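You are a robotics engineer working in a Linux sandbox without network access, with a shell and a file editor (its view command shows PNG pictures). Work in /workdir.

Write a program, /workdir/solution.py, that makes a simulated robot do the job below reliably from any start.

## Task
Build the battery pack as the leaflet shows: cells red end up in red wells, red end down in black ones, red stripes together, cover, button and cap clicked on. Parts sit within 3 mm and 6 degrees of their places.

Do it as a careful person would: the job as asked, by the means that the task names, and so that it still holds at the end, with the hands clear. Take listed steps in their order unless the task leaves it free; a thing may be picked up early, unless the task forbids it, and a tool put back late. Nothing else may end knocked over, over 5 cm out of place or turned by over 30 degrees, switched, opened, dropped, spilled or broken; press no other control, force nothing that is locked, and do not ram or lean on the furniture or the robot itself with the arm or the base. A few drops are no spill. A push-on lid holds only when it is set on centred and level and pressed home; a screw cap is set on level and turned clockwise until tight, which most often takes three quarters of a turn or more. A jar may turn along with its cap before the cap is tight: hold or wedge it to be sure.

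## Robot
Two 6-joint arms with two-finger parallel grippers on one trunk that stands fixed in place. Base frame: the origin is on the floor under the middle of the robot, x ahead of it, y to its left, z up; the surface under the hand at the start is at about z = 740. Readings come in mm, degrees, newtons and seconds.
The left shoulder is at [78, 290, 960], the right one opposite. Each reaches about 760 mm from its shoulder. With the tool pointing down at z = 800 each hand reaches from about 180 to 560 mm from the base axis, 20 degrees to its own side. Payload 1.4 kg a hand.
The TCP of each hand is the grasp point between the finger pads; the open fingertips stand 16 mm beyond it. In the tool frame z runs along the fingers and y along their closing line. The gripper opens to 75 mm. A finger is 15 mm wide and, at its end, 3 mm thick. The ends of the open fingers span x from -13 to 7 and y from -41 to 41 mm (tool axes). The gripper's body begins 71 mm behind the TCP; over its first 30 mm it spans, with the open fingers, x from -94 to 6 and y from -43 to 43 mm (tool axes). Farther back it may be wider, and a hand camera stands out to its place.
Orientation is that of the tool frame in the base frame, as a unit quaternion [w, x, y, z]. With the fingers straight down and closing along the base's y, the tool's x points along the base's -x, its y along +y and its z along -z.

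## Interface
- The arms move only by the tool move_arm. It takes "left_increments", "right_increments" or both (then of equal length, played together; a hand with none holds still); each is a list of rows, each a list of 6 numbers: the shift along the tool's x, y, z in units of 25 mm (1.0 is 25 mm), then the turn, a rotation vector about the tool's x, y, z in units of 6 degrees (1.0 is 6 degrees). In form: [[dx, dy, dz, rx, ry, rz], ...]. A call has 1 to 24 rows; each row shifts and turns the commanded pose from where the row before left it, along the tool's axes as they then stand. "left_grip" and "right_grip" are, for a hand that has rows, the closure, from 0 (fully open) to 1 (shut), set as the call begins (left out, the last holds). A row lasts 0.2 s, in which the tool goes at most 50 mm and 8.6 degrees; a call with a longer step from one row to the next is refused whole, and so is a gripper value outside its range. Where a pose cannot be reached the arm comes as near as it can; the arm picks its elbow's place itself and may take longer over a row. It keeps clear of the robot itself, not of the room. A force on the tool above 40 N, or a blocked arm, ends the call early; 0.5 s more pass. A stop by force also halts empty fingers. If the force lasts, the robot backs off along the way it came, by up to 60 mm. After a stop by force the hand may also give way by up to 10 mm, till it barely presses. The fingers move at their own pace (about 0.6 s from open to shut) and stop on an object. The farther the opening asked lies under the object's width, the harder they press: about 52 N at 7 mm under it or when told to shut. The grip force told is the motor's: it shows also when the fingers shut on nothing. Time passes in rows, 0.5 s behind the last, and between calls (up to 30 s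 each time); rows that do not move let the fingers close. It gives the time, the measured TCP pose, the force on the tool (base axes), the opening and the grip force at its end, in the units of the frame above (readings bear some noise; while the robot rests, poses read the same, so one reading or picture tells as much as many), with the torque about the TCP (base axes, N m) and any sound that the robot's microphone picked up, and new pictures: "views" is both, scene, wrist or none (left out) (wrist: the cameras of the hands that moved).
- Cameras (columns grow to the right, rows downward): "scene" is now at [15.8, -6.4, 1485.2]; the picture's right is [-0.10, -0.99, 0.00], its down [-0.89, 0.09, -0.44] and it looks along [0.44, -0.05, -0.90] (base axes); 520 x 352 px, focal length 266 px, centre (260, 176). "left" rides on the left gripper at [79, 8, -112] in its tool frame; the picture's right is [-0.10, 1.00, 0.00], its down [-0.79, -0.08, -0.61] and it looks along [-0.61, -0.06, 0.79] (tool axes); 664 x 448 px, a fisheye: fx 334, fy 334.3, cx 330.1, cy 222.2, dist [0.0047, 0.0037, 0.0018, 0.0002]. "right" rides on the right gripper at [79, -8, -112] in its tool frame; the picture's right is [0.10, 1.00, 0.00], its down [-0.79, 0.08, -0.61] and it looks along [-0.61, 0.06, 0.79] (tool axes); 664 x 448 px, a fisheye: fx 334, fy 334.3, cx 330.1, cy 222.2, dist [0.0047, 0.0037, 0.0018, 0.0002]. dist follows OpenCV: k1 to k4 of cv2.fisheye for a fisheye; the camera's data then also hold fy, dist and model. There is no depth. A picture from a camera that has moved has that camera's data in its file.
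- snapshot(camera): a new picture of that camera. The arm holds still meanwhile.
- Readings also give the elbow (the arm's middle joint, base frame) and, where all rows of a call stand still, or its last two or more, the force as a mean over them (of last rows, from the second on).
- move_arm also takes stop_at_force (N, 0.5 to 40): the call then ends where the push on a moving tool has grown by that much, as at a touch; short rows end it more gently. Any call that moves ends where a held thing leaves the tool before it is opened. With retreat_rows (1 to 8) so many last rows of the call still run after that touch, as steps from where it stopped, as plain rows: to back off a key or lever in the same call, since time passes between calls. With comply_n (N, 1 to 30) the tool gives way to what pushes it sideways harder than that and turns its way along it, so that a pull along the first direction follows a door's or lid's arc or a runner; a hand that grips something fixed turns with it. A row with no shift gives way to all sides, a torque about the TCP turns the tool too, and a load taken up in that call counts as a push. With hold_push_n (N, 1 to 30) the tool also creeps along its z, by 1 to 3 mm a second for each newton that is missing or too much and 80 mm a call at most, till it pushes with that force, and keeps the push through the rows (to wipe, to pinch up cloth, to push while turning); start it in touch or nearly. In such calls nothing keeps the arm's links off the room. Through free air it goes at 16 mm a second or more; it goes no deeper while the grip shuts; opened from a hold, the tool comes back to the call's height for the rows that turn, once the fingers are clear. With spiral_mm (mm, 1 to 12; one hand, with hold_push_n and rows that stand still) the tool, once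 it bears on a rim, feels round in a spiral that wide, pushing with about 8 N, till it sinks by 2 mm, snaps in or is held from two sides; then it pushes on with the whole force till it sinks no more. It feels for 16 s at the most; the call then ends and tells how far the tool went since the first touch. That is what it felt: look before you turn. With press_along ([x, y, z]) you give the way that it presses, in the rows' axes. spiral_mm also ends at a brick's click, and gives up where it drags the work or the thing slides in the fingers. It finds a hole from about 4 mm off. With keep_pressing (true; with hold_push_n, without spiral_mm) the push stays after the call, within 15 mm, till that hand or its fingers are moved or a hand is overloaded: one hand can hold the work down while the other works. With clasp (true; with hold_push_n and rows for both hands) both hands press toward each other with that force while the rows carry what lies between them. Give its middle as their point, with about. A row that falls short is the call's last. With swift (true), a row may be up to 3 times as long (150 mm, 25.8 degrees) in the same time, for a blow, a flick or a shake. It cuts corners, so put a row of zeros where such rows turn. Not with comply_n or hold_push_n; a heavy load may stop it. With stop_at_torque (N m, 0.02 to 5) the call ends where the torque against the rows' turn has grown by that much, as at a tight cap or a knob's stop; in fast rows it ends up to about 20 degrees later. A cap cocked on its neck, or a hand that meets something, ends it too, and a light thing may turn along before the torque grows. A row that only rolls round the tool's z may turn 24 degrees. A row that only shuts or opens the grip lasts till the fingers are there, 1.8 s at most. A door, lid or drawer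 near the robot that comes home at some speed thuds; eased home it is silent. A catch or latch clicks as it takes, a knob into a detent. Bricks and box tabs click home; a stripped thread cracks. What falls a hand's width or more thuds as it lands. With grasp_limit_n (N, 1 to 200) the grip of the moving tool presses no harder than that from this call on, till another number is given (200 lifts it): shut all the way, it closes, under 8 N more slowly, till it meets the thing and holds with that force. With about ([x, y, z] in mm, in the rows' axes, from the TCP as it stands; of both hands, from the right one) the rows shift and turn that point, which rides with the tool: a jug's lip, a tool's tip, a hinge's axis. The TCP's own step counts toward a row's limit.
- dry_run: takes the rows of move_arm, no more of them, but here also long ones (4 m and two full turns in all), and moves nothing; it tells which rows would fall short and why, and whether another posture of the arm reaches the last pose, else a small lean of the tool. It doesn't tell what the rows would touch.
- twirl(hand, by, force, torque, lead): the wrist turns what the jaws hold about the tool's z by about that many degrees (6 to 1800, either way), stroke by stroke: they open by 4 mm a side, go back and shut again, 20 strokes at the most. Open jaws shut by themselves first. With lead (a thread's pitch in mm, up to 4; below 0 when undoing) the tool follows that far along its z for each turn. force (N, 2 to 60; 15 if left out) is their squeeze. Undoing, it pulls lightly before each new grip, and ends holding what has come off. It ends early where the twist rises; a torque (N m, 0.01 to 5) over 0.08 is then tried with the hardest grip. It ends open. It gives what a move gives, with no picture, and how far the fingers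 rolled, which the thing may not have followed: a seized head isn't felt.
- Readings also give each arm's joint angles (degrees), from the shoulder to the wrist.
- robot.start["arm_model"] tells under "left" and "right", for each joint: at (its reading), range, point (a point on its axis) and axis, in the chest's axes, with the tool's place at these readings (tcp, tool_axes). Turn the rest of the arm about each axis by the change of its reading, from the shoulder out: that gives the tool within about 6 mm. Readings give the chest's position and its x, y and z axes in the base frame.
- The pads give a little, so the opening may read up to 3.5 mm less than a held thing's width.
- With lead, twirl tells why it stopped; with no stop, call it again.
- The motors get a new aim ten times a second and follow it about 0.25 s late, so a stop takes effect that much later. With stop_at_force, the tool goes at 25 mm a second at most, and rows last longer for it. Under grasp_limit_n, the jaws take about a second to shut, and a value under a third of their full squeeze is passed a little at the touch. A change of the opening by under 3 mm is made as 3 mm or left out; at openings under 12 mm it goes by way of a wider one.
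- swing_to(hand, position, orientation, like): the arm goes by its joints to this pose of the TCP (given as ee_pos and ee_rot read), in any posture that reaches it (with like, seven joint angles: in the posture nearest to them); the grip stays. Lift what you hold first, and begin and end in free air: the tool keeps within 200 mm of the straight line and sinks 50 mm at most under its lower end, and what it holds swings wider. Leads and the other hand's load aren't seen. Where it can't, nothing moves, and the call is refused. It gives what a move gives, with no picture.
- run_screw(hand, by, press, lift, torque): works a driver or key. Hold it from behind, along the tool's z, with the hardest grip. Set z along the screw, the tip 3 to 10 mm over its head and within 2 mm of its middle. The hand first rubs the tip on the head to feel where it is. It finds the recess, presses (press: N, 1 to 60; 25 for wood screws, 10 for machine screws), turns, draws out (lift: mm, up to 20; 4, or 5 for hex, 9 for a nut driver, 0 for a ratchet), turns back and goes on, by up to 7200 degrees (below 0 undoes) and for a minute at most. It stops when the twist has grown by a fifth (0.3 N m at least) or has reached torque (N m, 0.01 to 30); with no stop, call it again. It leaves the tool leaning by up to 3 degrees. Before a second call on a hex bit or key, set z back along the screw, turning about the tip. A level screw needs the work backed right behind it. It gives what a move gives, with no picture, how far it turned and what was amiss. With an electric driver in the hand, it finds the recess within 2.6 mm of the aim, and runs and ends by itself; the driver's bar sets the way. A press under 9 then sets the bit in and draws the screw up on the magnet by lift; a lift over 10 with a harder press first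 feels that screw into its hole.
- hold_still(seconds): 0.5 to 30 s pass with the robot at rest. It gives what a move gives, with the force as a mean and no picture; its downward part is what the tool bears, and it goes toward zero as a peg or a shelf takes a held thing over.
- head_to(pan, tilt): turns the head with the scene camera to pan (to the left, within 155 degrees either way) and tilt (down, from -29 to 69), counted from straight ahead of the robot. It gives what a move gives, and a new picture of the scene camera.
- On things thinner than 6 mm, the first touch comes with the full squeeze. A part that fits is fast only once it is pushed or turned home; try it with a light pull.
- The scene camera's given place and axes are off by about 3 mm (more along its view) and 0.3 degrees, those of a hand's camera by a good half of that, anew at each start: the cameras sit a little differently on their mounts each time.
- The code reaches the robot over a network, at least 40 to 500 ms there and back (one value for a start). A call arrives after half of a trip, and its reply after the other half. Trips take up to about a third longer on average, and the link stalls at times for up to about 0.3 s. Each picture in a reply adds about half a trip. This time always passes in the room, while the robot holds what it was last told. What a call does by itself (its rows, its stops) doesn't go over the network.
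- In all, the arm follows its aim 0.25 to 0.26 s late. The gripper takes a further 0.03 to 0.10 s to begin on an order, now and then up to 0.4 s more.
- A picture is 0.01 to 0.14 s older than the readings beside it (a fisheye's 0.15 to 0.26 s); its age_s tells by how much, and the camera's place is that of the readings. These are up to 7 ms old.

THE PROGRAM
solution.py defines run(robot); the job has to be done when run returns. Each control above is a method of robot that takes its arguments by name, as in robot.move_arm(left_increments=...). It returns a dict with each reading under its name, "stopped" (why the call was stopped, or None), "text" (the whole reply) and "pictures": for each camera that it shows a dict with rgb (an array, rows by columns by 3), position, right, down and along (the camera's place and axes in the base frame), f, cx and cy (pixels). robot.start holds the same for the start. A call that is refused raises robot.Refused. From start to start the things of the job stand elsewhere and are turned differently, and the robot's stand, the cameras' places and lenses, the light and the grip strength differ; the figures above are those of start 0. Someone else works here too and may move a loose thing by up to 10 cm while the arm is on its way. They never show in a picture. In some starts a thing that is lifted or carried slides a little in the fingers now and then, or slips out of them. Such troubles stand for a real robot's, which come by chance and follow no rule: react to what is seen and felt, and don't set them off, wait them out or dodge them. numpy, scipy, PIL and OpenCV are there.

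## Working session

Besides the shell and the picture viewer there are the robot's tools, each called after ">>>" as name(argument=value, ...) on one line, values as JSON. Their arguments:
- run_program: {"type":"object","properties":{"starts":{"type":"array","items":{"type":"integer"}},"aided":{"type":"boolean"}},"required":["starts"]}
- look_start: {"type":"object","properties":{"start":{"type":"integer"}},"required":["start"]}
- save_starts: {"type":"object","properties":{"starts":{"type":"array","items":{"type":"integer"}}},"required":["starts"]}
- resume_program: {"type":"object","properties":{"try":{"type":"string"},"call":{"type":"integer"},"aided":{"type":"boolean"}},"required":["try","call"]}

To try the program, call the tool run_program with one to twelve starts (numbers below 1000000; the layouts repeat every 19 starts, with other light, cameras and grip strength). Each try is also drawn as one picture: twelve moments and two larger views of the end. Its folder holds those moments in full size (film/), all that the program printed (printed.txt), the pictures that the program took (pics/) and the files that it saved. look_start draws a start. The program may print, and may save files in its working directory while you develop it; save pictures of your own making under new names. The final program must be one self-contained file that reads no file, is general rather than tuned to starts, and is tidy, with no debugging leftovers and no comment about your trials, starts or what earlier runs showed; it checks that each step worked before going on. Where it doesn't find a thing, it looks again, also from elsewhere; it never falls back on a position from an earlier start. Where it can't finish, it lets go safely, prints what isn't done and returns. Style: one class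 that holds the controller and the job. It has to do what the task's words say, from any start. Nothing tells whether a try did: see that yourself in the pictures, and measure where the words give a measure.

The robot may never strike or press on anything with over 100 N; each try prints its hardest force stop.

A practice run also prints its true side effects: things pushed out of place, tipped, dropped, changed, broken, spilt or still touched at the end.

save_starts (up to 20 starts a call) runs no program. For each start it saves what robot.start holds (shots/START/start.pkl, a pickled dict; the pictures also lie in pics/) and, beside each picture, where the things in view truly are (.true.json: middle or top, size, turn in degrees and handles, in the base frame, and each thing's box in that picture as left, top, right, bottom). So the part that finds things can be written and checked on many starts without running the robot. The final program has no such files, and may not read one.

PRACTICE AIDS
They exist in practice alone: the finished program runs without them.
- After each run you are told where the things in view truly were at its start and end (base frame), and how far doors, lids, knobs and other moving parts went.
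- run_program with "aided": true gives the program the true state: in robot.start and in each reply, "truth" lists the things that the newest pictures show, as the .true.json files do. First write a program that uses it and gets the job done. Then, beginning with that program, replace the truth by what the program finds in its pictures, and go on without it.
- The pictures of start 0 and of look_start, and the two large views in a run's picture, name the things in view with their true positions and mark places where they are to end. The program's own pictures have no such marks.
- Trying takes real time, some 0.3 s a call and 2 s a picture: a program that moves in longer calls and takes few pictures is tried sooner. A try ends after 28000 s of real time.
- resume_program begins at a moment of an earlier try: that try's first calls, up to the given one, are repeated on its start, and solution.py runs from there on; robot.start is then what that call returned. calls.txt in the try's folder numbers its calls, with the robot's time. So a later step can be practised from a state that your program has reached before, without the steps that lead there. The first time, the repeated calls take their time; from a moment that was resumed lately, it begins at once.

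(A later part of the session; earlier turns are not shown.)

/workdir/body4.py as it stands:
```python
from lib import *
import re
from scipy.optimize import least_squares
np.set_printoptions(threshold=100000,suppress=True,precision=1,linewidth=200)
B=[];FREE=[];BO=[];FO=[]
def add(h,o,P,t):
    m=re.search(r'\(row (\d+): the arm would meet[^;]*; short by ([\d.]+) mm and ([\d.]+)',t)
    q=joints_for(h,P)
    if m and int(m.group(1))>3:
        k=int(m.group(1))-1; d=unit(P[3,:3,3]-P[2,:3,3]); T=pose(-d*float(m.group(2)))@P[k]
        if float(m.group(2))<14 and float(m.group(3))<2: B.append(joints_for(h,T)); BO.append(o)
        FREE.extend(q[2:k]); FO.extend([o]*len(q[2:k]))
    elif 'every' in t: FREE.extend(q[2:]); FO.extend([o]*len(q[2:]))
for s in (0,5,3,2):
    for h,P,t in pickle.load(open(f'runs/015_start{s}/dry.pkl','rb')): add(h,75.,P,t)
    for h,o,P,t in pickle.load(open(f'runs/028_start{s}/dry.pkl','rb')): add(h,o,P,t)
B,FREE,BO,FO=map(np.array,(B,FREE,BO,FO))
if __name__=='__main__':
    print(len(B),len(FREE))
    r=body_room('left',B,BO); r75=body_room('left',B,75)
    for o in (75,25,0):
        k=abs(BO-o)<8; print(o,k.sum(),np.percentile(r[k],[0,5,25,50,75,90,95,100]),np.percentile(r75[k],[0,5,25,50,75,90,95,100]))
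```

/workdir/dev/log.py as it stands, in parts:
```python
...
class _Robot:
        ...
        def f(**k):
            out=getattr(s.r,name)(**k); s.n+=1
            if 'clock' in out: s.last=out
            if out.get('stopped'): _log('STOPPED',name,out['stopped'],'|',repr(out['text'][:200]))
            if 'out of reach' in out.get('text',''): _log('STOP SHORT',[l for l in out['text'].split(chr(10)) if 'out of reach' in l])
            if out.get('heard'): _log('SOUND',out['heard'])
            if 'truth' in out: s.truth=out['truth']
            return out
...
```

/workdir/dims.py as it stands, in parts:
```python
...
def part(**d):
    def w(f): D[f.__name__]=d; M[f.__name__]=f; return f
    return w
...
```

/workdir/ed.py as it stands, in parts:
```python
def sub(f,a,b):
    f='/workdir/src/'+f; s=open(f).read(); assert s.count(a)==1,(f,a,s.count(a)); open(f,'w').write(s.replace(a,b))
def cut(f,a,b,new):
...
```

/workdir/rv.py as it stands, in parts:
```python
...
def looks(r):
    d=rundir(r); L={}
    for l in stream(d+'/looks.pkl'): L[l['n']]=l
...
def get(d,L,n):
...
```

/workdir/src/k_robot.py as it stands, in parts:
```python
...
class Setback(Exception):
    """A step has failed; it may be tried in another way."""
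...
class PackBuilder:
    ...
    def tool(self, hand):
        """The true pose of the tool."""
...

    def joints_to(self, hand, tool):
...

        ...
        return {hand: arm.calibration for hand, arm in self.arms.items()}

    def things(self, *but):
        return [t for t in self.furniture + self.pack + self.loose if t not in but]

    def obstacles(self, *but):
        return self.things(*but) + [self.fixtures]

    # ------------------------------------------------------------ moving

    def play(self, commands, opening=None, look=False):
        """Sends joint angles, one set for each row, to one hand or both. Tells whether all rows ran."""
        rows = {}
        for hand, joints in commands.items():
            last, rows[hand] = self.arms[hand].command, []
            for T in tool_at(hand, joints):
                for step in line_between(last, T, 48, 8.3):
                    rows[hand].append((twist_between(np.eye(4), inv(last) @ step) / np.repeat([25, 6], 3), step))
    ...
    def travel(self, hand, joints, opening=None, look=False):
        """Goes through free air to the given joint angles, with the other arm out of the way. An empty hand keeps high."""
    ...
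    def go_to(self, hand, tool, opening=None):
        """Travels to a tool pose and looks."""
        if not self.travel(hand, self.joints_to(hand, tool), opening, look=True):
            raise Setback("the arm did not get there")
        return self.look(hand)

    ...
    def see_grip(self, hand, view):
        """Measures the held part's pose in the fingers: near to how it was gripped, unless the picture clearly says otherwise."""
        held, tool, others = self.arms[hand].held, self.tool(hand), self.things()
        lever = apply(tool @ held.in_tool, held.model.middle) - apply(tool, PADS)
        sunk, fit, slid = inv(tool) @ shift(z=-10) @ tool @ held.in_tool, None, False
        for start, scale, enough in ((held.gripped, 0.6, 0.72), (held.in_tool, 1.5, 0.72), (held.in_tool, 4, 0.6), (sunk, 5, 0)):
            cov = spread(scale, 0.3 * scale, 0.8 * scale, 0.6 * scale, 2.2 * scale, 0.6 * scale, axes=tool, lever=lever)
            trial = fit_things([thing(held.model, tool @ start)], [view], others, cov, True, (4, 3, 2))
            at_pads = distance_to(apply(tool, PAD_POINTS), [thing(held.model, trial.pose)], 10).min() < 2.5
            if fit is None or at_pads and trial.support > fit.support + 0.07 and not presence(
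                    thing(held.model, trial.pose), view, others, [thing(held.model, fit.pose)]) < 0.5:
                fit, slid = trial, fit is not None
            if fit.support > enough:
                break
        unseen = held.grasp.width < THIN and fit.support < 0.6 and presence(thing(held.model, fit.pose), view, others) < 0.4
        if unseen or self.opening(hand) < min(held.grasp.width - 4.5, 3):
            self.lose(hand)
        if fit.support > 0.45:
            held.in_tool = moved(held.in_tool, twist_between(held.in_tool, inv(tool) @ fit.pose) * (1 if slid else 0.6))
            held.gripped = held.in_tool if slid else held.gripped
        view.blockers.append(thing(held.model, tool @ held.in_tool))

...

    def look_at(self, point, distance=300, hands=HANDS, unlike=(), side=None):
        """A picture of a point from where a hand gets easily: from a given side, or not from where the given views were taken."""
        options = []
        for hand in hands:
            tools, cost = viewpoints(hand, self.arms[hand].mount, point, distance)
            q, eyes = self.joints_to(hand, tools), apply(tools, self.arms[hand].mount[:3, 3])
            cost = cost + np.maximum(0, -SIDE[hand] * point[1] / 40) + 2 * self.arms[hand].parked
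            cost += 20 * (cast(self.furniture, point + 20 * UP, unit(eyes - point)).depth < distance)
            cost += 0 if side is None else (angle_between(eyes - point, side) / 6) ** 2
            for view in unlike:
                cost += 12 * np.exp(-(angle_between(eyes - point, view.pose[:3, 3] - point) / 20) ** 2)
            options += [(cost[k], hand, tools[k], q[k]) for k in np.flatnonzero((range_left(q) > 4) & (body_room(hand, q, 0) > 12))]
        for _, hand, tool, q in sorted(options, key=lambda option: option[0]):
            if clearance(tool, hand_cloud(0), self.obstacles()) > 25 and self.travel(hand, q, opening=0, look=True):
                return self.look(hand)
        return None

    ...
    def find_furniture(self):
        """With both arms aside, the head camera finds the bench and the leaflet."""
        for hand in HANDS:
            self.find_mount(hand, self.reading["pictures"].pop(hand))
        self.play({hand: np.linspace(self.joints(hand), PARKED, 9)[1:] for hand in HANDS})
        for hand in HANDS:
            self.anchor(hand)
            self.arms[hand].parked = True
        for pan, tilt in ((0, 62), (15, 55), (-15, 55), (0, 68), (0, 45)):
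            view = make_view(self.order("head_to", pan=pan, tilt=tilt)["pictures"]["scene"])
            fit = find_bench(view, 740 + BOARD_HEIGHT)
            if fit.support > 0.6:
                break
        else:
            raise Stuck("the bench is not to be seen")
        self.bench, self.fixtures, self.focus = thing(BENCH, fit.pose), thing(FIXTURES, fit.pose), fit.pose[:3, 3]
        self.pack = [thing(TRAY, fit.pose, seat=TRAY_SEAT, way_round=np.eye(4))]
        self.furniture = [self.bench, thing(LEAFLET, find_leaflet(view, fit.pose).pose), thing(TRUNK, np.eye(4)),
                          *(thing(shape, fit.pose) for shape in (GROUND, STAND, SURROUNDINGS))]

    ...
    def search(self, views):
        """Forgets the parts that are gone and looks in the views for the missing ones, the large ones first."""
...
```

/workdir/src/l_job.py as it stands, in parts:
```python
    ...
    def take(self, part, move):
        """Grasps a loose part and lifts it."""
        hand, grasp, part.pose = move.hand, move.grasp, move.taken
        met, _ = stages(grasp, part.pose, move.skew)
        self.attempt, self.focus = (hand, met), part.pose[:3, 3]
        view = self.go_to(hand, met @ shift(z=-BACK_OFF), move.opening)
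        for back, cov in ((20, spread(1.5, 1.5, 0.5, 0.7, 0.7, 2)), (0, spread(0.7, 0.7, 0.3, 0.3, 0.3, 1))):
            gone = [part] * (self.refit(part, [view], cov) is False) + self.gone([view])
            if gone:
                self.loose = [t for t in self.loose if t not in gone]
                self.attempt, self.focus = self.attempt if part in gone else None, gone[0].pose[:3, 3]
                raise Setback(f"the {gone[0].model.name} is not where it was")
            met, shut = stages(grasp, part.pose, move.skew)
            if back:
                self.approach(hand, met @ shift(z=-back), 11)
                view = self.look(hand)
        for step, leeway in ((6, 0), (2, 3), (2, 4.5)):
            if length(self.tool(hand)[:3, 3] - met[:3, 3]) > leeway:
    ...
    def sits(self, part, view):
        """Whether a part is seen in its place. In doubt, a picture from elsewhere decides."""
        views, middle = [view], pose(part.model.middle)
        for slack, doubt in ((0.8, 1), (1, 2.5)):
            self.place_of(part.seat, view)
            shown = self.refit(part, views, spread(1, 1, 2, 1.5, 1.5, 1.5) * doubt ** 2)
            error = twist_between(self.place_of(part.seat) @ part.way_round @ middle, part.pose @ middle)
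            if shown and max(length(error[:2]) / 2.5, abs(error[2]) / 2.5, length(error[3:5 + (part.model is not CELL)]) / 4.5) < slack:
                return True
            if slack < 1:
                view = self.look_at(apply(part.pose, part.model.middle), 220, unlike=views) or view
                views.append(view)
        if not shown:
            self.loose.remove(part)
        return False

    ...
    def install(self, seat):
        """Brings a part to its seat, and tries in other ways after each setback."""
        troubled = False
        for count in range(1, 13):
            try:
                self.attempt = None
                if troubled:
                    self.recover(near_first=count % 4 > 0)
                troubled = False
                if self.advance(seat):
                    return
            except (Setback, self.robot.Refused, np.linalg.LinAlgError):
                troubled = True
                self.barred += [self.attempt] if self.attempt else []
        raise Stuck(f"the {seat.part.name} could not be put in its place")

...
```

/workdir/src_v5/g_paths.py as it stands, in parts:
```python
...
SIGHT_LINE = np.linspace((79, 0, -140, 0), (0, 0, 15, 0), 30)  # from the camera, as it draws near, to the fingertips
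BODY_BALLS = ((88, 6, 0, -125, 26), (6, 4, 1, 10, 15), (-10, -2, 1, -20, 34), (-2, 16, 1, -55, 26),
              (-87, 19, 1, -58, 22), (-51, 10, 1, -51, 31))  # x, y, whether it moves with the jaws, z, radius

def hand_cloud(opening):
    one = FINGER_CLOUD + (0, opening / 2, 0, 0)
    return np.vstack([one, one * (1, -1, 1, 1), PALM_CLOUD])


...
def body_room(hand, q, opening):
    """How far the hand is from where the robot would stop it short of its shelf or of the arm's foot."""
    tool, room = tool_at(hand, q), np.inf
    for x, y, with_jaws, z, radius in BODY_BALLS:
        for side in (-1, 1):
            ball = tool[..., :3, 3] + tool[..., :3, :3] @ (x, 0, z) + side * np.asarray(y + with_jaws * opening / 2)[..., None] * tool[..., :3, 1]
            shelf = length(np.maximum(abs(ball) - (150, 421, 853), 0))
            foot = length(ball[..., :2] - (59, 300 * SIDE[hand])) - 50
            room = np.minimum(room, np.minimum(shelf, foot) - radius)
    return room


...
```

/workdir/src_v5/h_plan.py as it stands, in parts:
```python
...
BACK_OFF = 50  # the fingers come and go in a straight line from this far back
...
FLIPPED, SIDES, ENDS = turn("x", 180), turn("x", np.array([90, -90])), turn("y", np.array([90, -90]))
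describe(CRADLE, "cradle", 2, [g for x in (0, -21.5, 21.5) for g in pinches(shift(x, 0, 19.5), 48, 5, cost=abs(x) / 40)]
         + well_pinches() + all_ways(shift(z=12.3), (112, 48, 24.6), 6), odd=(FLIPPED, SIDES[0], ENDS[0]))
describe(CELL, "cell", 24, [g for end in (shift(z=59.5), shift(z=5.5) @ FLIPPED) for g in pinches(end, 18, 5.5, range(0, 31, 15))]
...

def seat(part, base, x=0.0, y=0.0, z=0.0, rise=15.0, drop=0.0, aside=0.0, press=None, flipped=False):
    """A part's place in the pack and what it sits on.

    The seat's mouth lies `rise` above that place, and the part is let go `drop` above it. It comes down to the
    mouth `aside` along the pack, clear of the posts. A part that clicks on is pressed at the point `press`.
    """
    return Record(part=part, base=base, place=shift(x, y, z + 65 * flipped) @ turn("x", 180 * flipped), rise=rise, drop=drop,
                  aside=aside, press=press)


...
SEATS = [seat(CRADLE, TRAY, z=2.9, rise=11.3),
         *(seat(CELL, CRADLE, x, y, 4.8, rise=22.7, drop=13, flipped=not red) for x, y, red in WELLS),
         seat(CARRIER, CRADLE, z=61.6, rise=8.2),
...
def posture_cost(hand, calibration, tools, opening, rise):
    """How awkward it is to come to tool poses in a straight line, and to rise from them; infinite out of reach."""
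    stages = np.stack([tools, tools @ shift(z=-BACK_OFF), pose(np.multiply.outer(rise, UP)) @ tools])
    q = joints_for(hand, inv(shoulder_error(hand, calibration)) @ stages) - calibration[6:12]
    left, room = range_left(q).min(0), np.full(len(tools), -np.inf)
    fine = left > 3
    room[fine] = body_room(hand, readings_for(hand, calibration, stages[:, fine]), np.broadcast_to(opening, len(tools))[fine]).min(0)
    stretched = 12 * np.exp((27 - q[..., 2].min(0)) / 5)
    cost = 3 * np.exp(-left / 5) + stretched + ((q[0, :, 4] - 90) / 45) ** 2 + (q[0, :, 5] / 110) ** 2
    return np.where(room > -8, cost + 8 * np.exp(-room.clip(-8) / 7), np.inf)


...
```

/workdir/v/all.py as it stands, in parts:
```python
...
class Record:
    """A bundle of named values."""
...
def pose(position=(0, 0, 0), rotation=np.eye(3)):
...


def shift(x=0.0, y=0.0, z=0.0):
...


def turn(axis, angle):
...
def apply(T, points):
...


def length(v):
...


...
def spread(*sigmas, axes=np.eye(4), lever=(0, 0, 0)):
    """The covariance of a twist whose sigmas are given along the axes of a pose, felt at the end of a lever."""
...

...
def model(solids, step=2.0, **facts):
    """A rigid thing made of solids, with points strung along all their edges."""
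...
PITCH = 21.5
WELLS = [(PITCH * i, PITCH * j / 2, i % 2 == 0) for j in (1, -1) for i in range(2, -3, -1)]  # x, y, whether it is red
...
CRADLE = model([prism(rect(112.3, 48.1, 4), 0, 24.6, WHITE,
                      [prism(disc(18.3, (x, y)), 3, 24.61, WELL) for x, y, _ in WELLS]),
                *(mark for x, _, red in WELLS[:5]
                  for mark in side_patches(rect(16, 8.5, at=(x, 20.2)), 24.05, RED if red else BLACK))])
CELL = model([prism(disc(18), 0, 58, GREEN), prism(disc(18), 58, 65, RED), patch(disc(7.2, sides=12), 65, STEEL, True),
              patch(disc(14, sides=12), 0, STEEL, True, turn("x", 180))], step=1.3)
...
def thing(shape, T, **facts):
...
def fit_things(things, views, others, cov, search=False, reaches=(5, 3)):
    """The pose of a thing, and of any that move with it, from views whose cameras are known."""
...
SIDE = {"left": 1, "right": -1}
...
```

```bash
cd /workdir && cp -r src src_v6 && python - <<'E'
from ed import *
# 1
sub('k_robot.py',"min(held.grasp.width - 4.5, 3):","min(held.grasp.width - 4.5, 1):")
# 2
sub('h_plan.py',"(112, 48, 24.6), 6), odd=(FLIPPED, SIDES[0], ENDS[0]))","(112, 48, 24.6), 6), odd=(FLIPPED, SIDES[0], ENDS[0]),\n         lookalikes=shift(np.array([-PITCH, PITCH])))")
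sub('k_robot.py','''    def look_at(self,''','''    def mistaken(self, part, view):
        """Whether a near view shows that a part only seemed to lie as was thought. If so, its pose is put right."""
        own, *rivals = (fit_things([thing(part.model, part.pose @ T)], [view], self.things(part), spread(2, 2, 1, 1, 1, 2), True)
                        for T in part.model.lookalikes)
        better = [fit for fit in rivals if fit.support > own.support + 0.1 and fit.count > 0.7 * own.count]
        part.pose = max(better, key=lambda fit: fit.support).pose if better else part.pose
        return bool(better)

    def look_at(self,''')
# 5
cut('g_paths.py',"BODY_BALLS =","\n\ndef hand_cloud",'''BODY_BALLS = [(88, 9, 0, -122, 28), (-43, 0, 0, -169, 45),  # the left hand: x, y, how y goes with the jaws, z, radius
              *((x, side * y, side * with_jaws, z, radius) for side in (-1, 1) for x, y, with_jaws, z, radius in (
                  (2, 1, 1, 9, 20), (-10, 0, 1, -18, 32), (-6, 12, 1, -53, 31), (-77, 7, 1, -63, 36),
                  (-10, 25, 0, -74, 32), (-68, 17, 0, -79, 44)))]
''')
cut('g_paths.py',"    for x, y, with_jaws, z, radius in BODY_BALLS:","    return room","""    for x, y, with_jaws, z, radius in BODY_BALLS:
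        aside = SIDE[hand] * np.asarray(y + with_jaws * opening / 2)
        ball = apply(tool, (x, 0, z)) + aside[..., None] * tool[..., :3, 1]
        shelf = length(np.maximum(abs(ball) - (151, 422, 851), 0))
        foot = length(ball[..., :2] - (61, 300 * SIDE[hand])) - 48
        room = np.minimum(room, np.minimum(shelf, foot) - radius)
""")
sub('h_plan.py',"np.where(room > -8, cost + 8 * np.exp(-room.clip(-8) / 7), np.inf)","np.where(room > -5, cost + 8 * np.exp(-room.clip(-5) / 6), np.inf)")
E
./build.sh; python body4.py
cat > t10.py <<'E'
from rv import *
import re
# lookalike check on the first look of each take
for d in sorted(glob.glob('/workdir/runs/02[67]_start*'))[int(sys.argv[1])::2]:
    r=d.split('/')[-1]; r=r[:3]+'_'+r.split('start')[1]; d,L=looks(r); lines=open(d+'/log.txt').read().split('\n'); out=[]
    for i,l in enumerate(lines):
        if re.search('TAKE (cradle|cover|wide)',l):
            m=[x for x in lines[i:i+8] if 'refit' in x]
            if not m: continue
            n=int(m[0].split()[0]); v,things=get(d,L,n); part=things[-1]
            if L[n]['tag']!='refit': continue
            fits=[fit_things([thing(part.model,part.pose@T)],[v],things[:-1],spread(2,2,1,1,1,2),True) for T in part.model.lookalikes]
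            best=max(fits[1:],key=lambda f:f.support)
            if best.support>fits[0].support-0.05: out.append('%d %s %.2f/%d vs %.2f/%d'%(n,part.model.name[:6],fits[0].support,fits[0].count,best.support,best.count))
    print(r,out,flush=True)
E
(python t10.py 0 & python t10.py 1; wait)
```

```text
2014 solution.py
1439 24374
75 766 [-28.4  -7.1  -2.   -0.1   1.4   3.2   5.2  32.5] [-28.4  -7.1  -2.   -0.1   1.4   3.2   5.2  32.5]
25 347 [-24.9  -8.1  -2.1  -0.2   1.7   3.3   4.9  34. ] [-27.2 -23.  -17.   -9.6  -1.6   1.7   3.   34. ]
0 326 [-18.9  -7.5  -2.4  -0.3   1.5   3.4   5.1  40.4] [-34.3 -28.8 -18.3  -9.7  -1.8   1.5   3.3  40.4]
026_58 []
026_59 []
026_60 []
026_62 []
026_63 []
026_65 ['215 wide b 0.57/144 vs 0.56/145']
026_66 []
026_68 []
026_71 []
026_70 ['20 cradle 0.14/580 vs 0.11/564']
026_75 []
026_72 []
027_76 []
027_77 ['63 cradle 0.58/540 vs 0.60/409', '107 cradle 0.60/662 vs 0.77/637', '150 cradle 0.61/578 vs 0.86/549']
027_78 []
027_80 ['239 wide b 0.11/227 vs 0.14/227']
027_82 []
027_83 ['258 wide b 0.76/154 vs 0.77/144']
027_84 []
027_86 []
027_88 []
027_90 []
027_92 []
027_93 []
```

```bash
cd /workdir && for f in runs/02[67]_start*/log.txt; do grep -B4 "sits False" $f | grep -E "refit (CELL|NARROW|WIDE|CIRC|CARR|COVER|BUTTON|CAP|CRADLE)|sits" | sed -E "s/ +/ /g; s/pack.*//" | awk -v f=${f:5:12} '{print f,$0}' ; done | cut -c1-130
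```

```text
026_start66/ 187 560s refit NARROW_BAR 0.75/145/1.00 [ 1.1 3.3 2.7 0.4 -1. 0. ] 
026_start66/ 188 566s refit CARRIER 0.77/556/0.96 [ 0.1 -0. -0. -0. -0. -0.1] 
026_start66/ 188 566s refit NARROW_BAR 0.81/307/0.86 [-0. 0.1 1.2 -0.8 0.1 -0.2] 
026_start66/ 188 566s sits False [ 0.6 3.4 3.9 -0.4 -0.9 0.3] 
027_start77/ 283 1073s refit CELL 0.82/80/0.85 [-3.1 -2.6 -2.7 -3.5 4. -0.3] 
027_start77/ 284 1079s refit CRADLE 0.89/283/0.85 [ 0.2 0.1 0.2 0. -0. -0. ] 
027_start77/ 284 1079s refit CELL 0.71/222/0.72 [-1.7 1.7 3.4 2. 3.8 0.4] 
027_start77/ 284 1079s sits False [-4.9 -1.2 0.7 -1.4 7.7 0.3] 
027_start80/ 259 734s refit CARRIER 0.55/449/0.76 [-0. -0.3 -0.3 -0.1 0. -0.1] 
027_start80/ 259 734s sits False [ 0.5 0.9 2.5 -6.6 0.2 -0.7] 
027_start84/ 229 615s refit NARROW_BAR 0.93/149/1.00 [ 1. 1.7 0.7 -1. -3.9 -0.3] 
027_start84/ 231 624s refit CARRIER 0.76/459/0.92 [ 0.1 -0.1 -0.1 0. 0. -0.2] 
027_start84/ 231 624s refit NARROW_BAR 0.94/319/1.00 [ 0.1 -1.3 1.7 -0.8 -0.7 -0.3] 
027_start84/ 231 624s sits False [ 0.6 0.5 2.4 -1.8 -4.6 0.1] 
027_start86/ 203 654s refit CELL 0.78/86/0.95 [-1.1 0.3 0.4 -3.9 -1.6 -0.3] 
027_start86/ 204 659s refit CRADLE 0.92/245/0.84 [ 0.2 0.2 0. 0. -0. 0.2] 
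027_start86/ 204 659s refit CELL 0.68/158/0.93 [ 2.6 -2.1 -0.5 0. -1.4 1.6] 
027_start86/ 204 659s sits False [ 1.5 -2. -0.1 -3.9 -3.1 1.2] 
027_start86/ 232 748s refit CELL 0.80/84/0.94 [-0.3 0.7 0.5 -1.5 -3.8 -0.1] 
027_start86/ 233 753s refit CRADLE 0.90/245/0.86 [ 0.2 0.2 0. 0. -0. 0.2] 
027_start86/ 233 753s refit CELL 0.71/157/0.91 [ 2.4 -1.4 -0.5 -0.5 -0.6 0.7] 
027_start86/ 233 753s sits False [ 2.1 -1. 0. -2. -4.3 0.6] 
027_start88/ 171 563s refit CELL 0.77/82/0.93 [-0.3 0.5 0.8 -4.9 -3.6 -0.1] 
027_start88/ 172 568s refit CRADLE 0.89/242/0.81 [ 0.2 0.2 0. 0. -0. 0.1] 
027_start88/ 172 568s refit CELL 0.72/156/0.93 [ 2.9 -3. -0.6 0.3 -1.5 -2.8] 
027_start88/ 172 568s sits False [ 2.4 -2.6 0.2 -4.8 -5. -3. ] 
027_start90/ 218 657s refit NARROW_BAR 0.84/156/0.98 [ 2. -1.3 1.5 0.1 -2. -2.9] 
027_start90/ 219 661s refit CARRIER 0.78/681/0.92 [ 0.1 0. -0.1 0. -0. -0. ] 
027_start90/ 219 661s refit NARROW_BAR 0.88/343/1.00 [-0.6 1.3 0.8 -0.8 -3.9 2.5] 
027_start90/ 219 661s sits False [ 1. -0.1 2.3 -0.6 -5.9 0.1] 
```

```bash
cd /workdir && python - <<'E'
from ed import *
sub('k_robot.py',"fit.support > own.support + 0.1 and","fit.support > max(own.support + 0.1, 0.65) and")
sub('l_job.py','''        view = self.go_to(hand, met @ shift(z=-BACK_OFF), move.opening)
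''','''        view = self.go_to(hand, met @ shift(z=-BACK_OFF), move.opening)
        if self.mistaken(part, view):
            self.attempt = None
            raise Setback(f"the {part.model.name} lies otherwise")
''')
sub('k_robot.py','''        if not self.travel(hand, self.joints_to(hand, tool), opening, look=True):
            raise''','''        if not self.travel(hand, self.joints_to(hand, tool), opening, look=True):
            self.bar_attempt(2)
            raise''')
sub('k_robot.py','''    # ------------------------------------------------------------ moving
''','''    def bar_attempt(self, times=1):
        """Makes the planner shun what is being tried."""
        self.barred += [self.attempt] * times if self.attempt else []

    # ------------------------------------------------------------ moving
''')
s=open('src/l_job.py').read(); a="self.barred += [self.attempt] if self.attempt else []"; assert s.count(a)==2
open('src/l_job.py','w').write(s.replace(a,"self.bar_attempt()"))
sub('l_job.py','''            if shown and max(length(error[:2]) / 2.5, abs(error[2]) / 2.5, length(error[3:5 + (part.model is not CELL)]) / 4.5) < slack:
''','''            off = length(error[:2]), abs(error[2]), length(error[3:5] if part.model is CELL else error[3:])
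            if shown and (off < slack * np.array(part.seat.tolerance)).all():
''')
cut('h_plan.py','def seat(','TRAY_SEAT','''def seat(part, base, x=0.0, y=0.0, z=0.0, rise=15.0, drop=0.0, aside=0.0, press=None, flipped=False,
         tolerance=(2.5, 2.5, 4.5)):
    """A part's place in the pack and what it sits on.

    The seat's mouth lies `rise` above that place, and the part is let go `drop` above it. It comes down to the
    mouth `aside` along the pack, clear of the posts. A part that clicks on is pressed at the point `press`.
    The tolerance (sideways, in height, in angle) is how far off it may seem in a picture and yet sit.
    """
    return Record(part=part, base=base, place=shift(x, y, z + 65 * flipped) @ turn("x", 180 * flipped), rise=rise,
                  drop=drop, aside=aside, press=press, tolerance=tolerance)


''')
sub('h_plan.py',"*(seat(CELL, CRADLE, x, y, 4.8, rise=22.7, drop=13, flipped=not red) for x, y, red in WELLS),","*(seat(CELL, CRADLE, x, y, 4.8, rise=22.7, drop=13, flipped=not red, tolerance=(6, 3, 11))\n           for x, y, red in WELLS),")
E
./build.sh; cat pt.py ft.py par.sh; (time ./par.sh pt.py $(seq 0 18)) 2>&1 | cut -c1-220
```

```text
2026 solution.py
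from fv import *
if __name__=='__main__':
  for s in map(int,sys.argv[1:]):
    D=survey_data(s); loose=found(s); b=D['bench']; fur=furn(D)+[thing(FIXTURES,b),thing(TRUNK,np.eye(4))]; pack=[]; cal={h:D['arms'][h][0] for h in HANDS}; out=[]; t0=time.time(); tm=0
    for st in SEATS:
        T=b@st.place; c=[t for t in loose if t.model is st.part]
        part=min(c,key=lambda t:angle_between(t.pose[:3,2],T[:3,2])//45*1000+length(t.pose[:3,3]-T[:3,3]))
        t1=time.time(); loose.remove(part)
        plan=plan_moves(part,Record(pose=shift(z=st.drop)@T,rise=st.rise-st.drop),fur+pack+loose,b,cal,[]); tm=max(tm,time.time()-t1)
        pack.append(thing(st.part,T))
        def d(m):
            a,z=(angle_between(stages(m.grasp,P)[0][:3,2],-UP) for P in (m.taken,m.left))
            return m.hand[0]+('%.0f'%z if abs(a-z)<5 else '%.0f>%.0f'%(a,z))+('w%.0f'%m.grasp.width if st.part in (COVER,CRADLE,CARRIER) and m.grasp.width not in (48,47.6,57) else '')+('s%d'%m.skew if m.skew else '')
        out.append((st.part.name[:3]+':' if st.part is not CELL else '')+('NONE' if plan is None else '+'.join(map(d,plan))+('(%.0f)'%plan[0].cost if plan[0].cost>7 else '')))
    print(s,'%.0fs max %.1f'%(time.time()-t0,tm),' '.join(out),flush=True)
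from lib import *
import os
NM={'cell cradle':CRADLE,'lithium cell':CELL,'contact carrier':CARRIER,'narrow bus bar':NARROW_BAR,'wide bus bar':WIDE_BAR,'circuit board':CIRCUIT}
def furn(D):
    b=D['bench']; return [thing(BENCH,b),thing(GROUND,b),thing(LEAFLET,D['leaf']),thing(SURROUNDINGS,b),thing(STAND,b),thing(TRAY,b)]
if __name__=='__main__':
  for s in map(int,sys.argv[1:]):
    D=survey_data(s); known=furn(D); found=[]; t0=time.time()
    wanted=[]
    for group in ([COVER,CIRCUIT],[CRADLE]+[CELL]*10,[CARRIER,CAP,BUTTON,NARROW_BAR,WIDE_BAR,WIDE_BAR],[]):
        wanted+=group
        if wanted:
            new=find_parts(wanted,D['V'],known+found,D['bench']); found+=new
            for t in new: del wanted[[w is t.model for w in wanted].index(True)]
    pickle.dump([(t.model.name,t.pose) for t in found],open(f'v/found{s}.pkl','wb'))
    msg=[]; tr=[t for t in truth(s) if t['name'] in NM]
    for t in tr:
        m=NM[t['name']]; c=apply(D['fix'],t['centre']); o=[f for f in found if f.model is m]
        if not o: msg.append('MISSING '+m.name); continue
        f=min(o,key=lambda f:length(apply(f.pose,m.middle)-c)); e=apply(f.pose,m.middle)-c; tl=angle_between(f.pose[:3,2],UP)
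        dy=0 if m is CELL else (heading(f.pose[:3,0])-t['yaw']+90)%(360 if m in(CARRIER,CIRCUIT) else 180)-90
        if length(e)>2.2 or abs(tl-t['tilt'])>2.5 or abs(dy)>3: msg.append(f"{m.name} e{e} tilt {tl:.0f}/{t['tilt']} dyaw {dy:.0f}")
    print(s,len(found),'%.0fs'%(time.time()-t0),' | '.join(msg))
#!/bin/bash
# par.sh script args... : splits the args over two processes
export OMP_NUM_THREADS=1 OPENBLAS_NUM_THREADS=1; s=$1; shift; a=("$@"); h=$(( (${#a[@]}+1)/2 ))
python $s ${a[@]:0:$h} > v/o1.txt 2>&1 & python $s ${a[@]:$h} > v/o2.txt 2>&1; wait; cat v/o1.txt v/o2.txt
0 4s max 0.6 cra:l15 r0 r15 l15 r15 l15 r30 l15 l15 l15 l15 con:r0w5 nar:r0 wid:r15(7) wid:r0 cir:r0 cov:r0 but:r0 cap:r0
1 4s max 1.5 cra:l11>22w9(16) l15 l15 l15 l0 l0 l15 l15 l15 l15 l15 con:r0w5 nar:r15 wid:r15 wid:r15 cir:l15 cov:r25>65w34+r15(14) but:r15 cap:r15
2 11s max 2.7 cra:l15 l30 l30 l30 l15 l15 l15 l15 l15 l15 l15 con:l30w5+l15(18) nar:r15+l15(17) wid:r30s-16+l15(19) wid:r45(16) cir:l15 cov:r73>50w2+l60>30(22) but:r45 cap:r15+l15(10)
3 5s max 1.8 cra:l15 r15 l15 l15 l15 l15 l15 l15 l15 l15 l15 con:r0w5(7) nar:r15(8) wid:r15 wid:r15 cir:r15 cov:r70>15w14+r15(12) but:r45(12) cap:r15
4 4s max 0.6 cra:r0 r15 r15 l15 l15 l15 l15 l15 l15 l15 l15 con:r0 nar:r0s-16(9) wid:r15s16(8) wid:r0 cir:r0 cov:r0 but:r30(8) cap:r0
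5 6s max 1.6 cra:l15 l15 l15 l15 l15 l15 l15 l15 l15 l15 l15 con:r0w5(11) nar:r45(13) wid:l30(8) wid:r30(8) cir:l15 cov:r25>65w34+l0(14) but:r35 cap:r30
6 7s max 2.0 cra:l0 l15 l15 l15 l0 l0 l15 l15 l15 l15 l15 con:r30w5 nar:r15s-16+l15(19) wid:r45s-16(15) wid:r43>30(9) cir:l15 cov:r45w34+l15(11) but:l30 cap:l30
7 5s max 1.5 cra:l15 r15 l15 l15 l15 l15 l15 l15 l15 l15 l37>55 con:r0w5(9) nar:r30s32(12) wid:r15 wid:r30(11) cir:l15 cov:r15 but:r15 cap:r15
8 4s max 1.5 cra:l0 l15 l0 l0 l0 l0 l15 l15 l15 l15 l15 con:r11>0w5 nar:r15 wid:r15 wid:r0 cir:l0 cov:l60>30w14+r15(14) but:r15 cap:r15
9 4s max 1.2 cra:l31w9(15) r30 r30 l45 l30 l30 r30 l30 l30 l30 l30 con:r30 nar:r30s-32(13) wid:r30(9) wid:r30(9) cir:r30 cov:r64>30w14+l55(17) but:r30 cap:r30
10 6s max 1.8 cra:l0 l0 l0 l0 l0 l0 l0 l15 l15 l15 l15 con:r15(10) nar:r30s-16(10) wid:r16>45(10) wid:r15 cir:l0 cov:r15 but:l15 cap:r30
11 4s max 1.6 cra:l20w50 r30 r30 l30 r30 r30 l30 l30 l30 l30 l15+l35>55(23) con:r15 nar:r15(7) wid:r30(8) wid:r22>15 cir:r15 cov:r30>55w34+r15(15) but:r15 cap:r15
12 5s max 1.7 cra:l13>22w9(12) l0 l0 l0 l0 l0 l0 l15 l15 l15 l15 con:l0w5(7) nar:r30(7) wid:l15s16(10) wid:r15 cir:l0 cov:r30 but:r15 cap:r28>35(9)
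13 4s max 1.7 cra:r15 l15 l15 l15 l0 l0 l15 l15 l15 l15 l15 con:r15 nar:l15(7) wid:r15 wid:r30(7) cir:l15 cov:r68>50w2+l45(23) but:r15 cap:r30
14 6s max 2.0 cra:l20w50 l30 l30 l15 l15 l15 l15 l15 l15 l15 l15 con:l30w5 nar:l30(8) wid:l30(8) wid:r30+l15(17) cir:l15 cov:r68>50w2+l60>30(22) but:r15+l30(13) cap:l30
15 7s max 1.7 cra:l0 l15 l15 l0 l0 l0 l15 l15 l15 l15 l15 con:l30w5(8) nar:r45(12) wid:r30s32(12) wid:r30(9) cir:l0 cov:l76>15w14+l15(12) but:r30 cap:r30
16 6s max 1.7 cra:l0 l0 l0 l0 l0 l0 l0 l15 l15 l15 l15 con:l15 nar:l0 wid:r45(12) wid:r45>30(9) cir:l0 cov:r55>15w14+l0(12) but:l15 cap:l30
17 4s max 1.8 cra:l15 r15 r15 l30 r15 l15 r30 l30 l15 l15 l15 con:r15 nar:r15 wid:r15 wid:r0 cir:r15 cov:r69>15w14+r15(12) but:r15 cap:r15
18 6s max 1.8 cra:l15 l15 l0 l0 l0 l0 l15 l15 l15 l15 l0+l35>55(23) con:l15 nar:l15 wid:l30(7) wid:r30(8) cir:l0 cov:l61>15w14+l0(13) but:r30 cap:r19>0+l15(10)

real	0m57.075s
user	1m44.805s
sys	0m0.854s
```

```bash
cd /workdir && (time ./par.sh ft.py $(seq 0 18)) 2>&1 | cut -c1-200; awk 'length>120' solution.py | wc -l;  awk 'length>130' solution.py | wc -l; awk 'length>140' solution.py | wc -l; python -m pyflakes solution.py 2>&1 | head; python -c "import black" 2>&1 | tail -1; python -c "import pycodestyle" 2>&1 | tail -1
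```

```text
0 19 37s wide bus bar e[ 0.7 -2.  -1. ] tilt 0/0 dyaw -0
1 19 40s 
2 19 34s 
3 19 35s 
4 19 33s 
5 19 37s 
6 19 32s 
7 19 41s 
8 19 33s 
9 19 37s 
10 19 35s 
11 19 34s 
12 19 44s 
13 19 42s 
14 19 40s 
15 19 39s 
16 19 39s 
17 19 33s 
18 19 42s 

real	5m59.046s
user	11m23.096s
sys	0m20.959s
67
10
0
python3.13: No module named pyflakes
ModuleNotFoundError: No module named 'black'
ModuleNotFoundError: No module named 'pycodestyle'
```

```bash
cd /workdir && awk 'length>120 {print FILENAME":"FNR":"length": "$0}' src/*.py | sed 's/src\///' ; python - <<'E'
import ast,re,collections
s=open('solution.py').read(); t=ast.parse(s)
names=collections.Counter(n.id for n in ast.walk(t) if isinstance(n,ast.Name) and isinstance(n.ctx,ast.Load))
attrs=collections.Counter(n.attr for n in ast.walk(t) if isinstance(n,ast.Attribute) and isinstance(n.ctx,ast.Load))
for n in ast.walk(t):
    if isinstance(n,ast.Name) and isinstance(n.ctx,ast.Store) and not names[n.id] and n.id!='_': print('unused name',n.id,n.lineno)
    if isinstance(n,ast.FunctionDef) and not names[n.name] and not attrs[n.name] and not n.name.startswith('__'): print('unused def',n.name)
    if isinstance(n,ast.Call) and getattr(n.func,'id','') in('Record','model','thing'):
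        for k in n.keywords:
            if k.arg and not attrs[k.arg] and '"%s"'%k.arg not in s: print('unused field',k.arg,n.lineno)
    if isinstance(n,ast.FunctionDef):
        used={m.id for m in ast.walk(n) if isinstance(m,ast.Name) and isinstance(m.ctx,ast.Load)}
        for a in n.args.args:
            if a.arg not in used and a.arg!='self': print('unused arg',n.name,a.arg)
        for m in ast.walk(n):
            if isinstance(m,ast.Name) and isinstance(m.ctx,ast.Store) and m.id not in used and m.id!='_': print('unused local',n.name,m.id)
E
```

```text
c_parts.py:30:132: TRUNK = model([prism(rect(400, 860, at=(-40, 0)), 845, 860, BLACK),  # the robot's shelf and the feet of its arms, in the base frame
c_parts.py:43:121:                  patch(rect(2, 35.6, at=(-55, 0)), 13.3, RED), *side_patches(rect(12.3, 10.6, at=(-46, 5.4)), 23.8, RED),
c_parts.py:49:127: CIRCUIT = model([prism(rect(111.8, 48.9), 0, 1.2, LACQUER, [prism(disc(3.8, at, 10), -0.01, 1.21, DARK) for at in PINS], True),
c_parts.py:50:125:                  prism(rect(25.3, 25.4, at=(-11, 0)), 1.2, 17.4, BLACK), patch(rect(10.2, 38.3, at=(-48.8, 0)), 1.2, STRIPE),
c_parts.py:53:122:                      (6, 12, -35, 4), (10, 10, 16, 8), (8, 6, 16, -10), (8, 6, 32, -9), (12, 4, 34, 9), (4, 14, 45, 0)))])
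c_parts.py:57:129:                prism(rect(21.6, 30.9, 3, (42.4, 0)), 81, 86, BLACK, [prism(rect(17.1, 24.7, 1, (42.4, 0)), 80.9, 86.01, BLACK)]),
d_vision.py:69:126:         parts.append((apply(thing.pose, m.points[k]), m.tangents[k] @ thing.pose[:3, :3].T, np.full(len(k), index), sharp[k]))
d_vision.py:203:125:     return fit_twist(lambda T: [expected_edges(from_elsewhere(view, T), marks, others)], view.pose, cov, -1, search, reaches)
e_arm.py:94:124:         weighted = np.swapaxes(J, 1, 2) @ weight / np.maximum(1, surprise / max(20, 3 * np.median(surprise)))[:, None, None]
e_arm.py:96:121:         calibration = calibration + cov @ (np.einsum("nij,nj->i", weighted, miss) + prior @ (UNCALIBRATED - calibration))
f_find.py:23:122:     return fit_things([thing(BENCH, T), thing(TRAY, T)], [view], [thing(GROUND, T)], spread(8, 8, 3, 0.01, 0.01, 2), True)
f_find.py:34:128:     """A camera's pose from things whose poses are known; while the arm is little known, the search starts from many guesses."""
f_find.py:79:126:     glare = np.clip((change * to_white).sum(-1) / (to_white ** 2).sum(-1), 0, np.where(shiny, np.float32(1), np.float32(0.3)))
f_find.py:84:123:     """The share of a part's pixels that look more like it than like a rival or what is behind; nan if too few can tell."""
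f_find.py:86:122:     pixels = np.stack(np.meshgrid(*np.linspace(corners.min(0), corners.max(0), 45 if rival else 30).T), -1).reshape(-1, 2)
f_find.py:131:121:     depth = np.where(in_picture(view, np.indices((height, width)).transpose(1, 2, 0)[..., ::-1] * 2), near[0][..., 5], 0)
f_find.py:139:123:     return values[..., :3], values[..., 3], length(points - evidence.view.pose[:3, 3]) < sample(evidence.depth, pixels) + 7
f_find.py:206:126:         twists = rng.standard_normal((count, 6)) * [reach * shrink, reach * shrink, 4 * free, 9 * free, 9 * free, 20 * shrink]
f_find.py:215:124:     return thing(shape, best[0] @ surface.rest, gain=gain[order[0]], area=area[order[0]], views=[e.view for e in evidences])
f_find.py:228:122:                or length(apply(s.pose, s.model.middle) - apply(t.pose, t.model.middle)) < 12 for s, t in ((a, b), (b, a)))
f_find.py:236:133:     T = moved(free.pose @ pose(shape.middle), np.r_[0, 0, 0, unit(np.cross(top, UP)) * angle_between(top, UP)]) @ pose(-shape.middle)
f_find.py:239:128:     return level if level.support > free.support - 0.04 and angle_between(top, UP) < 8 or level.support > free.support else free
f_find.py:268:121:             spots = likely_spots(surfaces, evidences, bench, count + 4, np.arange(10, 115, 17) if aloft else np.zeros(1))
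f_find.py:282:125:     """How strongly ribs show along the button's top, in percent of its brightness; nan unless the view looks across them."""
f_find.py:286:123:     clear = np.convolve(np.pad(hidden.reshape(-1, len(across)).any(0), 5, constant_values=True), np.ones(11), "valid") == 0
g_paths.py:16:123: PALM_CLOUD = np.array([(x, y, z, 12) for x in np.linspace(-85, -2, 7) for y in np.linspace(-45, 45, 7) for z in (-73, -92)]
g_paths.py:53:131:                 outside, *in_holes = ((local[near] @ s.normals.T - s.offsets).max(1) for s in (solid, *solid.holes * (not filled)))
g_paths.py:64:125:             gap[..., group] = distance_to(some.reshape(-1, 3), things, most + cloud[group, 3].max()).reshape(some.shape[:-1])
g_paths.py:91:126:     """Joint angles along a lift by this height: out from under the shelf, and in toward the shoulder where the reach ends."""
g_paths.py:113:126:         return np.minimum(clearance(true_tool(hand, calibration, q), cloud, things), body_room(hand, q, opening) + margin - 8)
g_paths.py:126:123:         under_way = np.maximum([places - max(way[len(first) - 1] - 12, 0), min(way[-len(last)] + 12, way[-1]) - places], 0)
h_plan.py:11:125:     """A grasp; held is the tool's pose in the part. A part that rests with `up` on top is met at another pose, and rocks."""
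h_plan.py:50:127:     """Pinches of a level wall at its rim by a hand that slants down to it. As the jaws shut, the part rocks up on its heel."""
h_plan.py:64:123:     """On its side the cover is too wide for the jaws. They take a wall at the open end, or what lies beside the window."""
h_plan.py:72:123:         grasps += rocking_pinches(side @ shift(-11 * side[0, 0], 21.5, 81), 14, 8, (-30, -15, 0, 15, 30), (0, -50, -81), 1)
h_plan.py:73:124:         grasps += rocking_pinches(side @ shift(0, 27.5, 0) @ turn("y", 180), 2, 14, (-40, -20, 0, 20, 40), (0, -56, -81), 2)
h_plan.py:78:124:     """Grasps of the cradle with one finger in a middle well, as deep as it fits, and the other outside an end or a side."""
h_plan.py:108:130: describe(CELL, "cell", 24, [g for end in (shift(z=59.5), shift(z=5.5) @ FLIPPED) for g in pinches(end, 18, 5.5, range(0, 31, 15))]
h_plan.py:119:125:              odd=(turn("x", 147), turn("y", on_end)), tipping=[turn(axis, angle) for axis in "xy" for angle in (35, 50, 62)],
h_plan.py:121:122: describe(CIRCUIT, "circuit board", 1, [g for a in (0, 90) for g in pinches(shift(-11, 0, 11.5) @ turn("z", a), 25.3, 5.5)]
h_plan.py:122:126:          + edge_pinches(111.8, 48.9, 1.2, 12), odd=(FLIPPED, turn("y", 164)), tipping=turn("y", np.array([-70, -55, 55, 70])))
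h_plan.py:123:121: describe(COVER, "cover", 1, [g for x in (0, -25, 25) for g in pinches(shift(x, 0, 68), 57, 10, cost=abs(x) / 40, gap=18)]
h_plan.py:187:134:             costs += [0.5 * size[2] / size[:2].min() + 2 * (k >= len(shape.rests)) + 6 * (shape is CELL and not upright)] * len(spots)
h_plan.py:198:133:     room[fine] = body_room(hand, readings_for(hand, calibration, stages[:, fine]), np.broadcast_to(opening, len(tools))[fine]).min(0)
h_plan.py:251:126:     outline = np.array([[apply(T, hand_cloud(g.opening)[OUTLINE, :3]) for g, T in zip(grasps, some)] for some in (held, met)])
h_plan.py:261:128:         lowest = (np.einsum("ptc,kgnc->kptgn", ups[..., :3], outline) - hand_cloud(0)[OUTLINE, 3]).min(-1).max(0) + ups[..., 3:]
h_plan.py:282:124:             costs[place, ways, :, grasp] += np.where(touches, np.inf, crowding_cost(tools, opening, things, least))[:, None]
h_plan.py:285:133:         best, to_go, chains = costs.min(1), np.r_[np.inf, 0, np.where(tips & (start[2, 2] < 0.3), TIP_COST + stop_costs, np.inf)], []
h_plan.py:327:131:     costs = costs + [posture_cost(hand, calibrations[hand], tools, 0, np.full(len(tools), LIFT)) + barred_cost(hand, tools, barred)
k_robot.py:7:124: SPIRAL = np.vstack([apply(turn("z", 60 * np.arange(22)), (1, 0, 0)) * np.linspace(0.6, 2.8, 22)[:, None], np.zeros((2, 3))])
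k_robot.py:30:121:         self.focus, self.survey = None, []  # where a missing part is sought first, and the last views of the whole bench
k_robot.py:132:122:         """Glides toward the work through free air. What the tool clearly misses by is made up for until it travels on."""
k_robot.py:149:123:         """Goes through free air to the given joint angles, with the other arm out of the way. An empty hand keeps high."""
k_robot.py:219:130:         """Measures the held part's pose in the fingers: near to how it was gripped, unless the picture clearly says otherwise."""
k_robot.py:223:129:         for start, scale, enough in ((held.gripped, 0.6, 0.72), (held.in_tool, 1.5, 0.72), (held.in_tool, 4, 0.6), (sunk, 5, 0)):
k_robot.py:232:124:         unseen = held.grasp.width < THIN and fit.support < 0.6 and presence(thing(held.model, fit.pose), view, others) < 0.4
k_robot.py:253:129:         own, *rivals = (fit_things([thing(part.model, part.pose @ T)], [view], self.things(part), spread(2, 2, 1, 1, 1, 2), True)
k_robot.py:260:130:         """A picture of a point from where a hand gets easily: from a given side, or not from where the given views were taken."""
k_robot.py:270:132:             options += [(cost[k], hand, tools[k], q[k]) for k in np.flatnonzero((range_left(q) > 4) & (body_room(hand, q, 0) > 12))]
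k_robot.py:308:126:             near, others = [view for view in views if length(view.pose[:3, 3] - part.pose[:3, 3]) < within], self.things(part)
k_robot.py:309:123:             return mean_presence(part, near, others) < 0.45 and fit_things([part], near, others, UNMODELLED).support < 0.55
k_robot.py:348:129:                     scores = np.fmax(scores, [ribbing(thing(BUTTON, T), view, self.things(button)) for T in button.pose @ rolls])
l_job.py:108:125:             if opening < held.grasp.width - 4.5 or np.isinf(cost + crowding_cost(tool[None], opening, self.obstacles(), -3)):
l_job.py:116:134:             return pose(offset + height * UP + aside * self.pack[0].pose[:3, 0]) @ self.place_of(seat) @ way_round @ inv(held.in_tool)
l_job.py:195:124:         """The part that is easiest to bring to a seat, with its first move. One that lies loose on the pack comes first."""
l_job.py:197:133:         on_pack = [t for t in parts if (abs(apply(inv(self.pack[0].pose) @ t.pose, t.model.middle)) < TRAY.high + (5, 5, 200)).all()]
l_job.py:200:123:             plans = [(part, plan_moves(part, goal, self.obstacles(part), self.bench.pose, self.calibrations(), self.barred,
unused def run
unused field step 239
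unused field step 240
unused field step 244
unused field step 245
unused field step 246
unused field step 250
unused field step 252
unused field step 260
unused field step 282
unused field step 283
unused field step 297
unused field step 269
unused field step 293
unused field given 315
```

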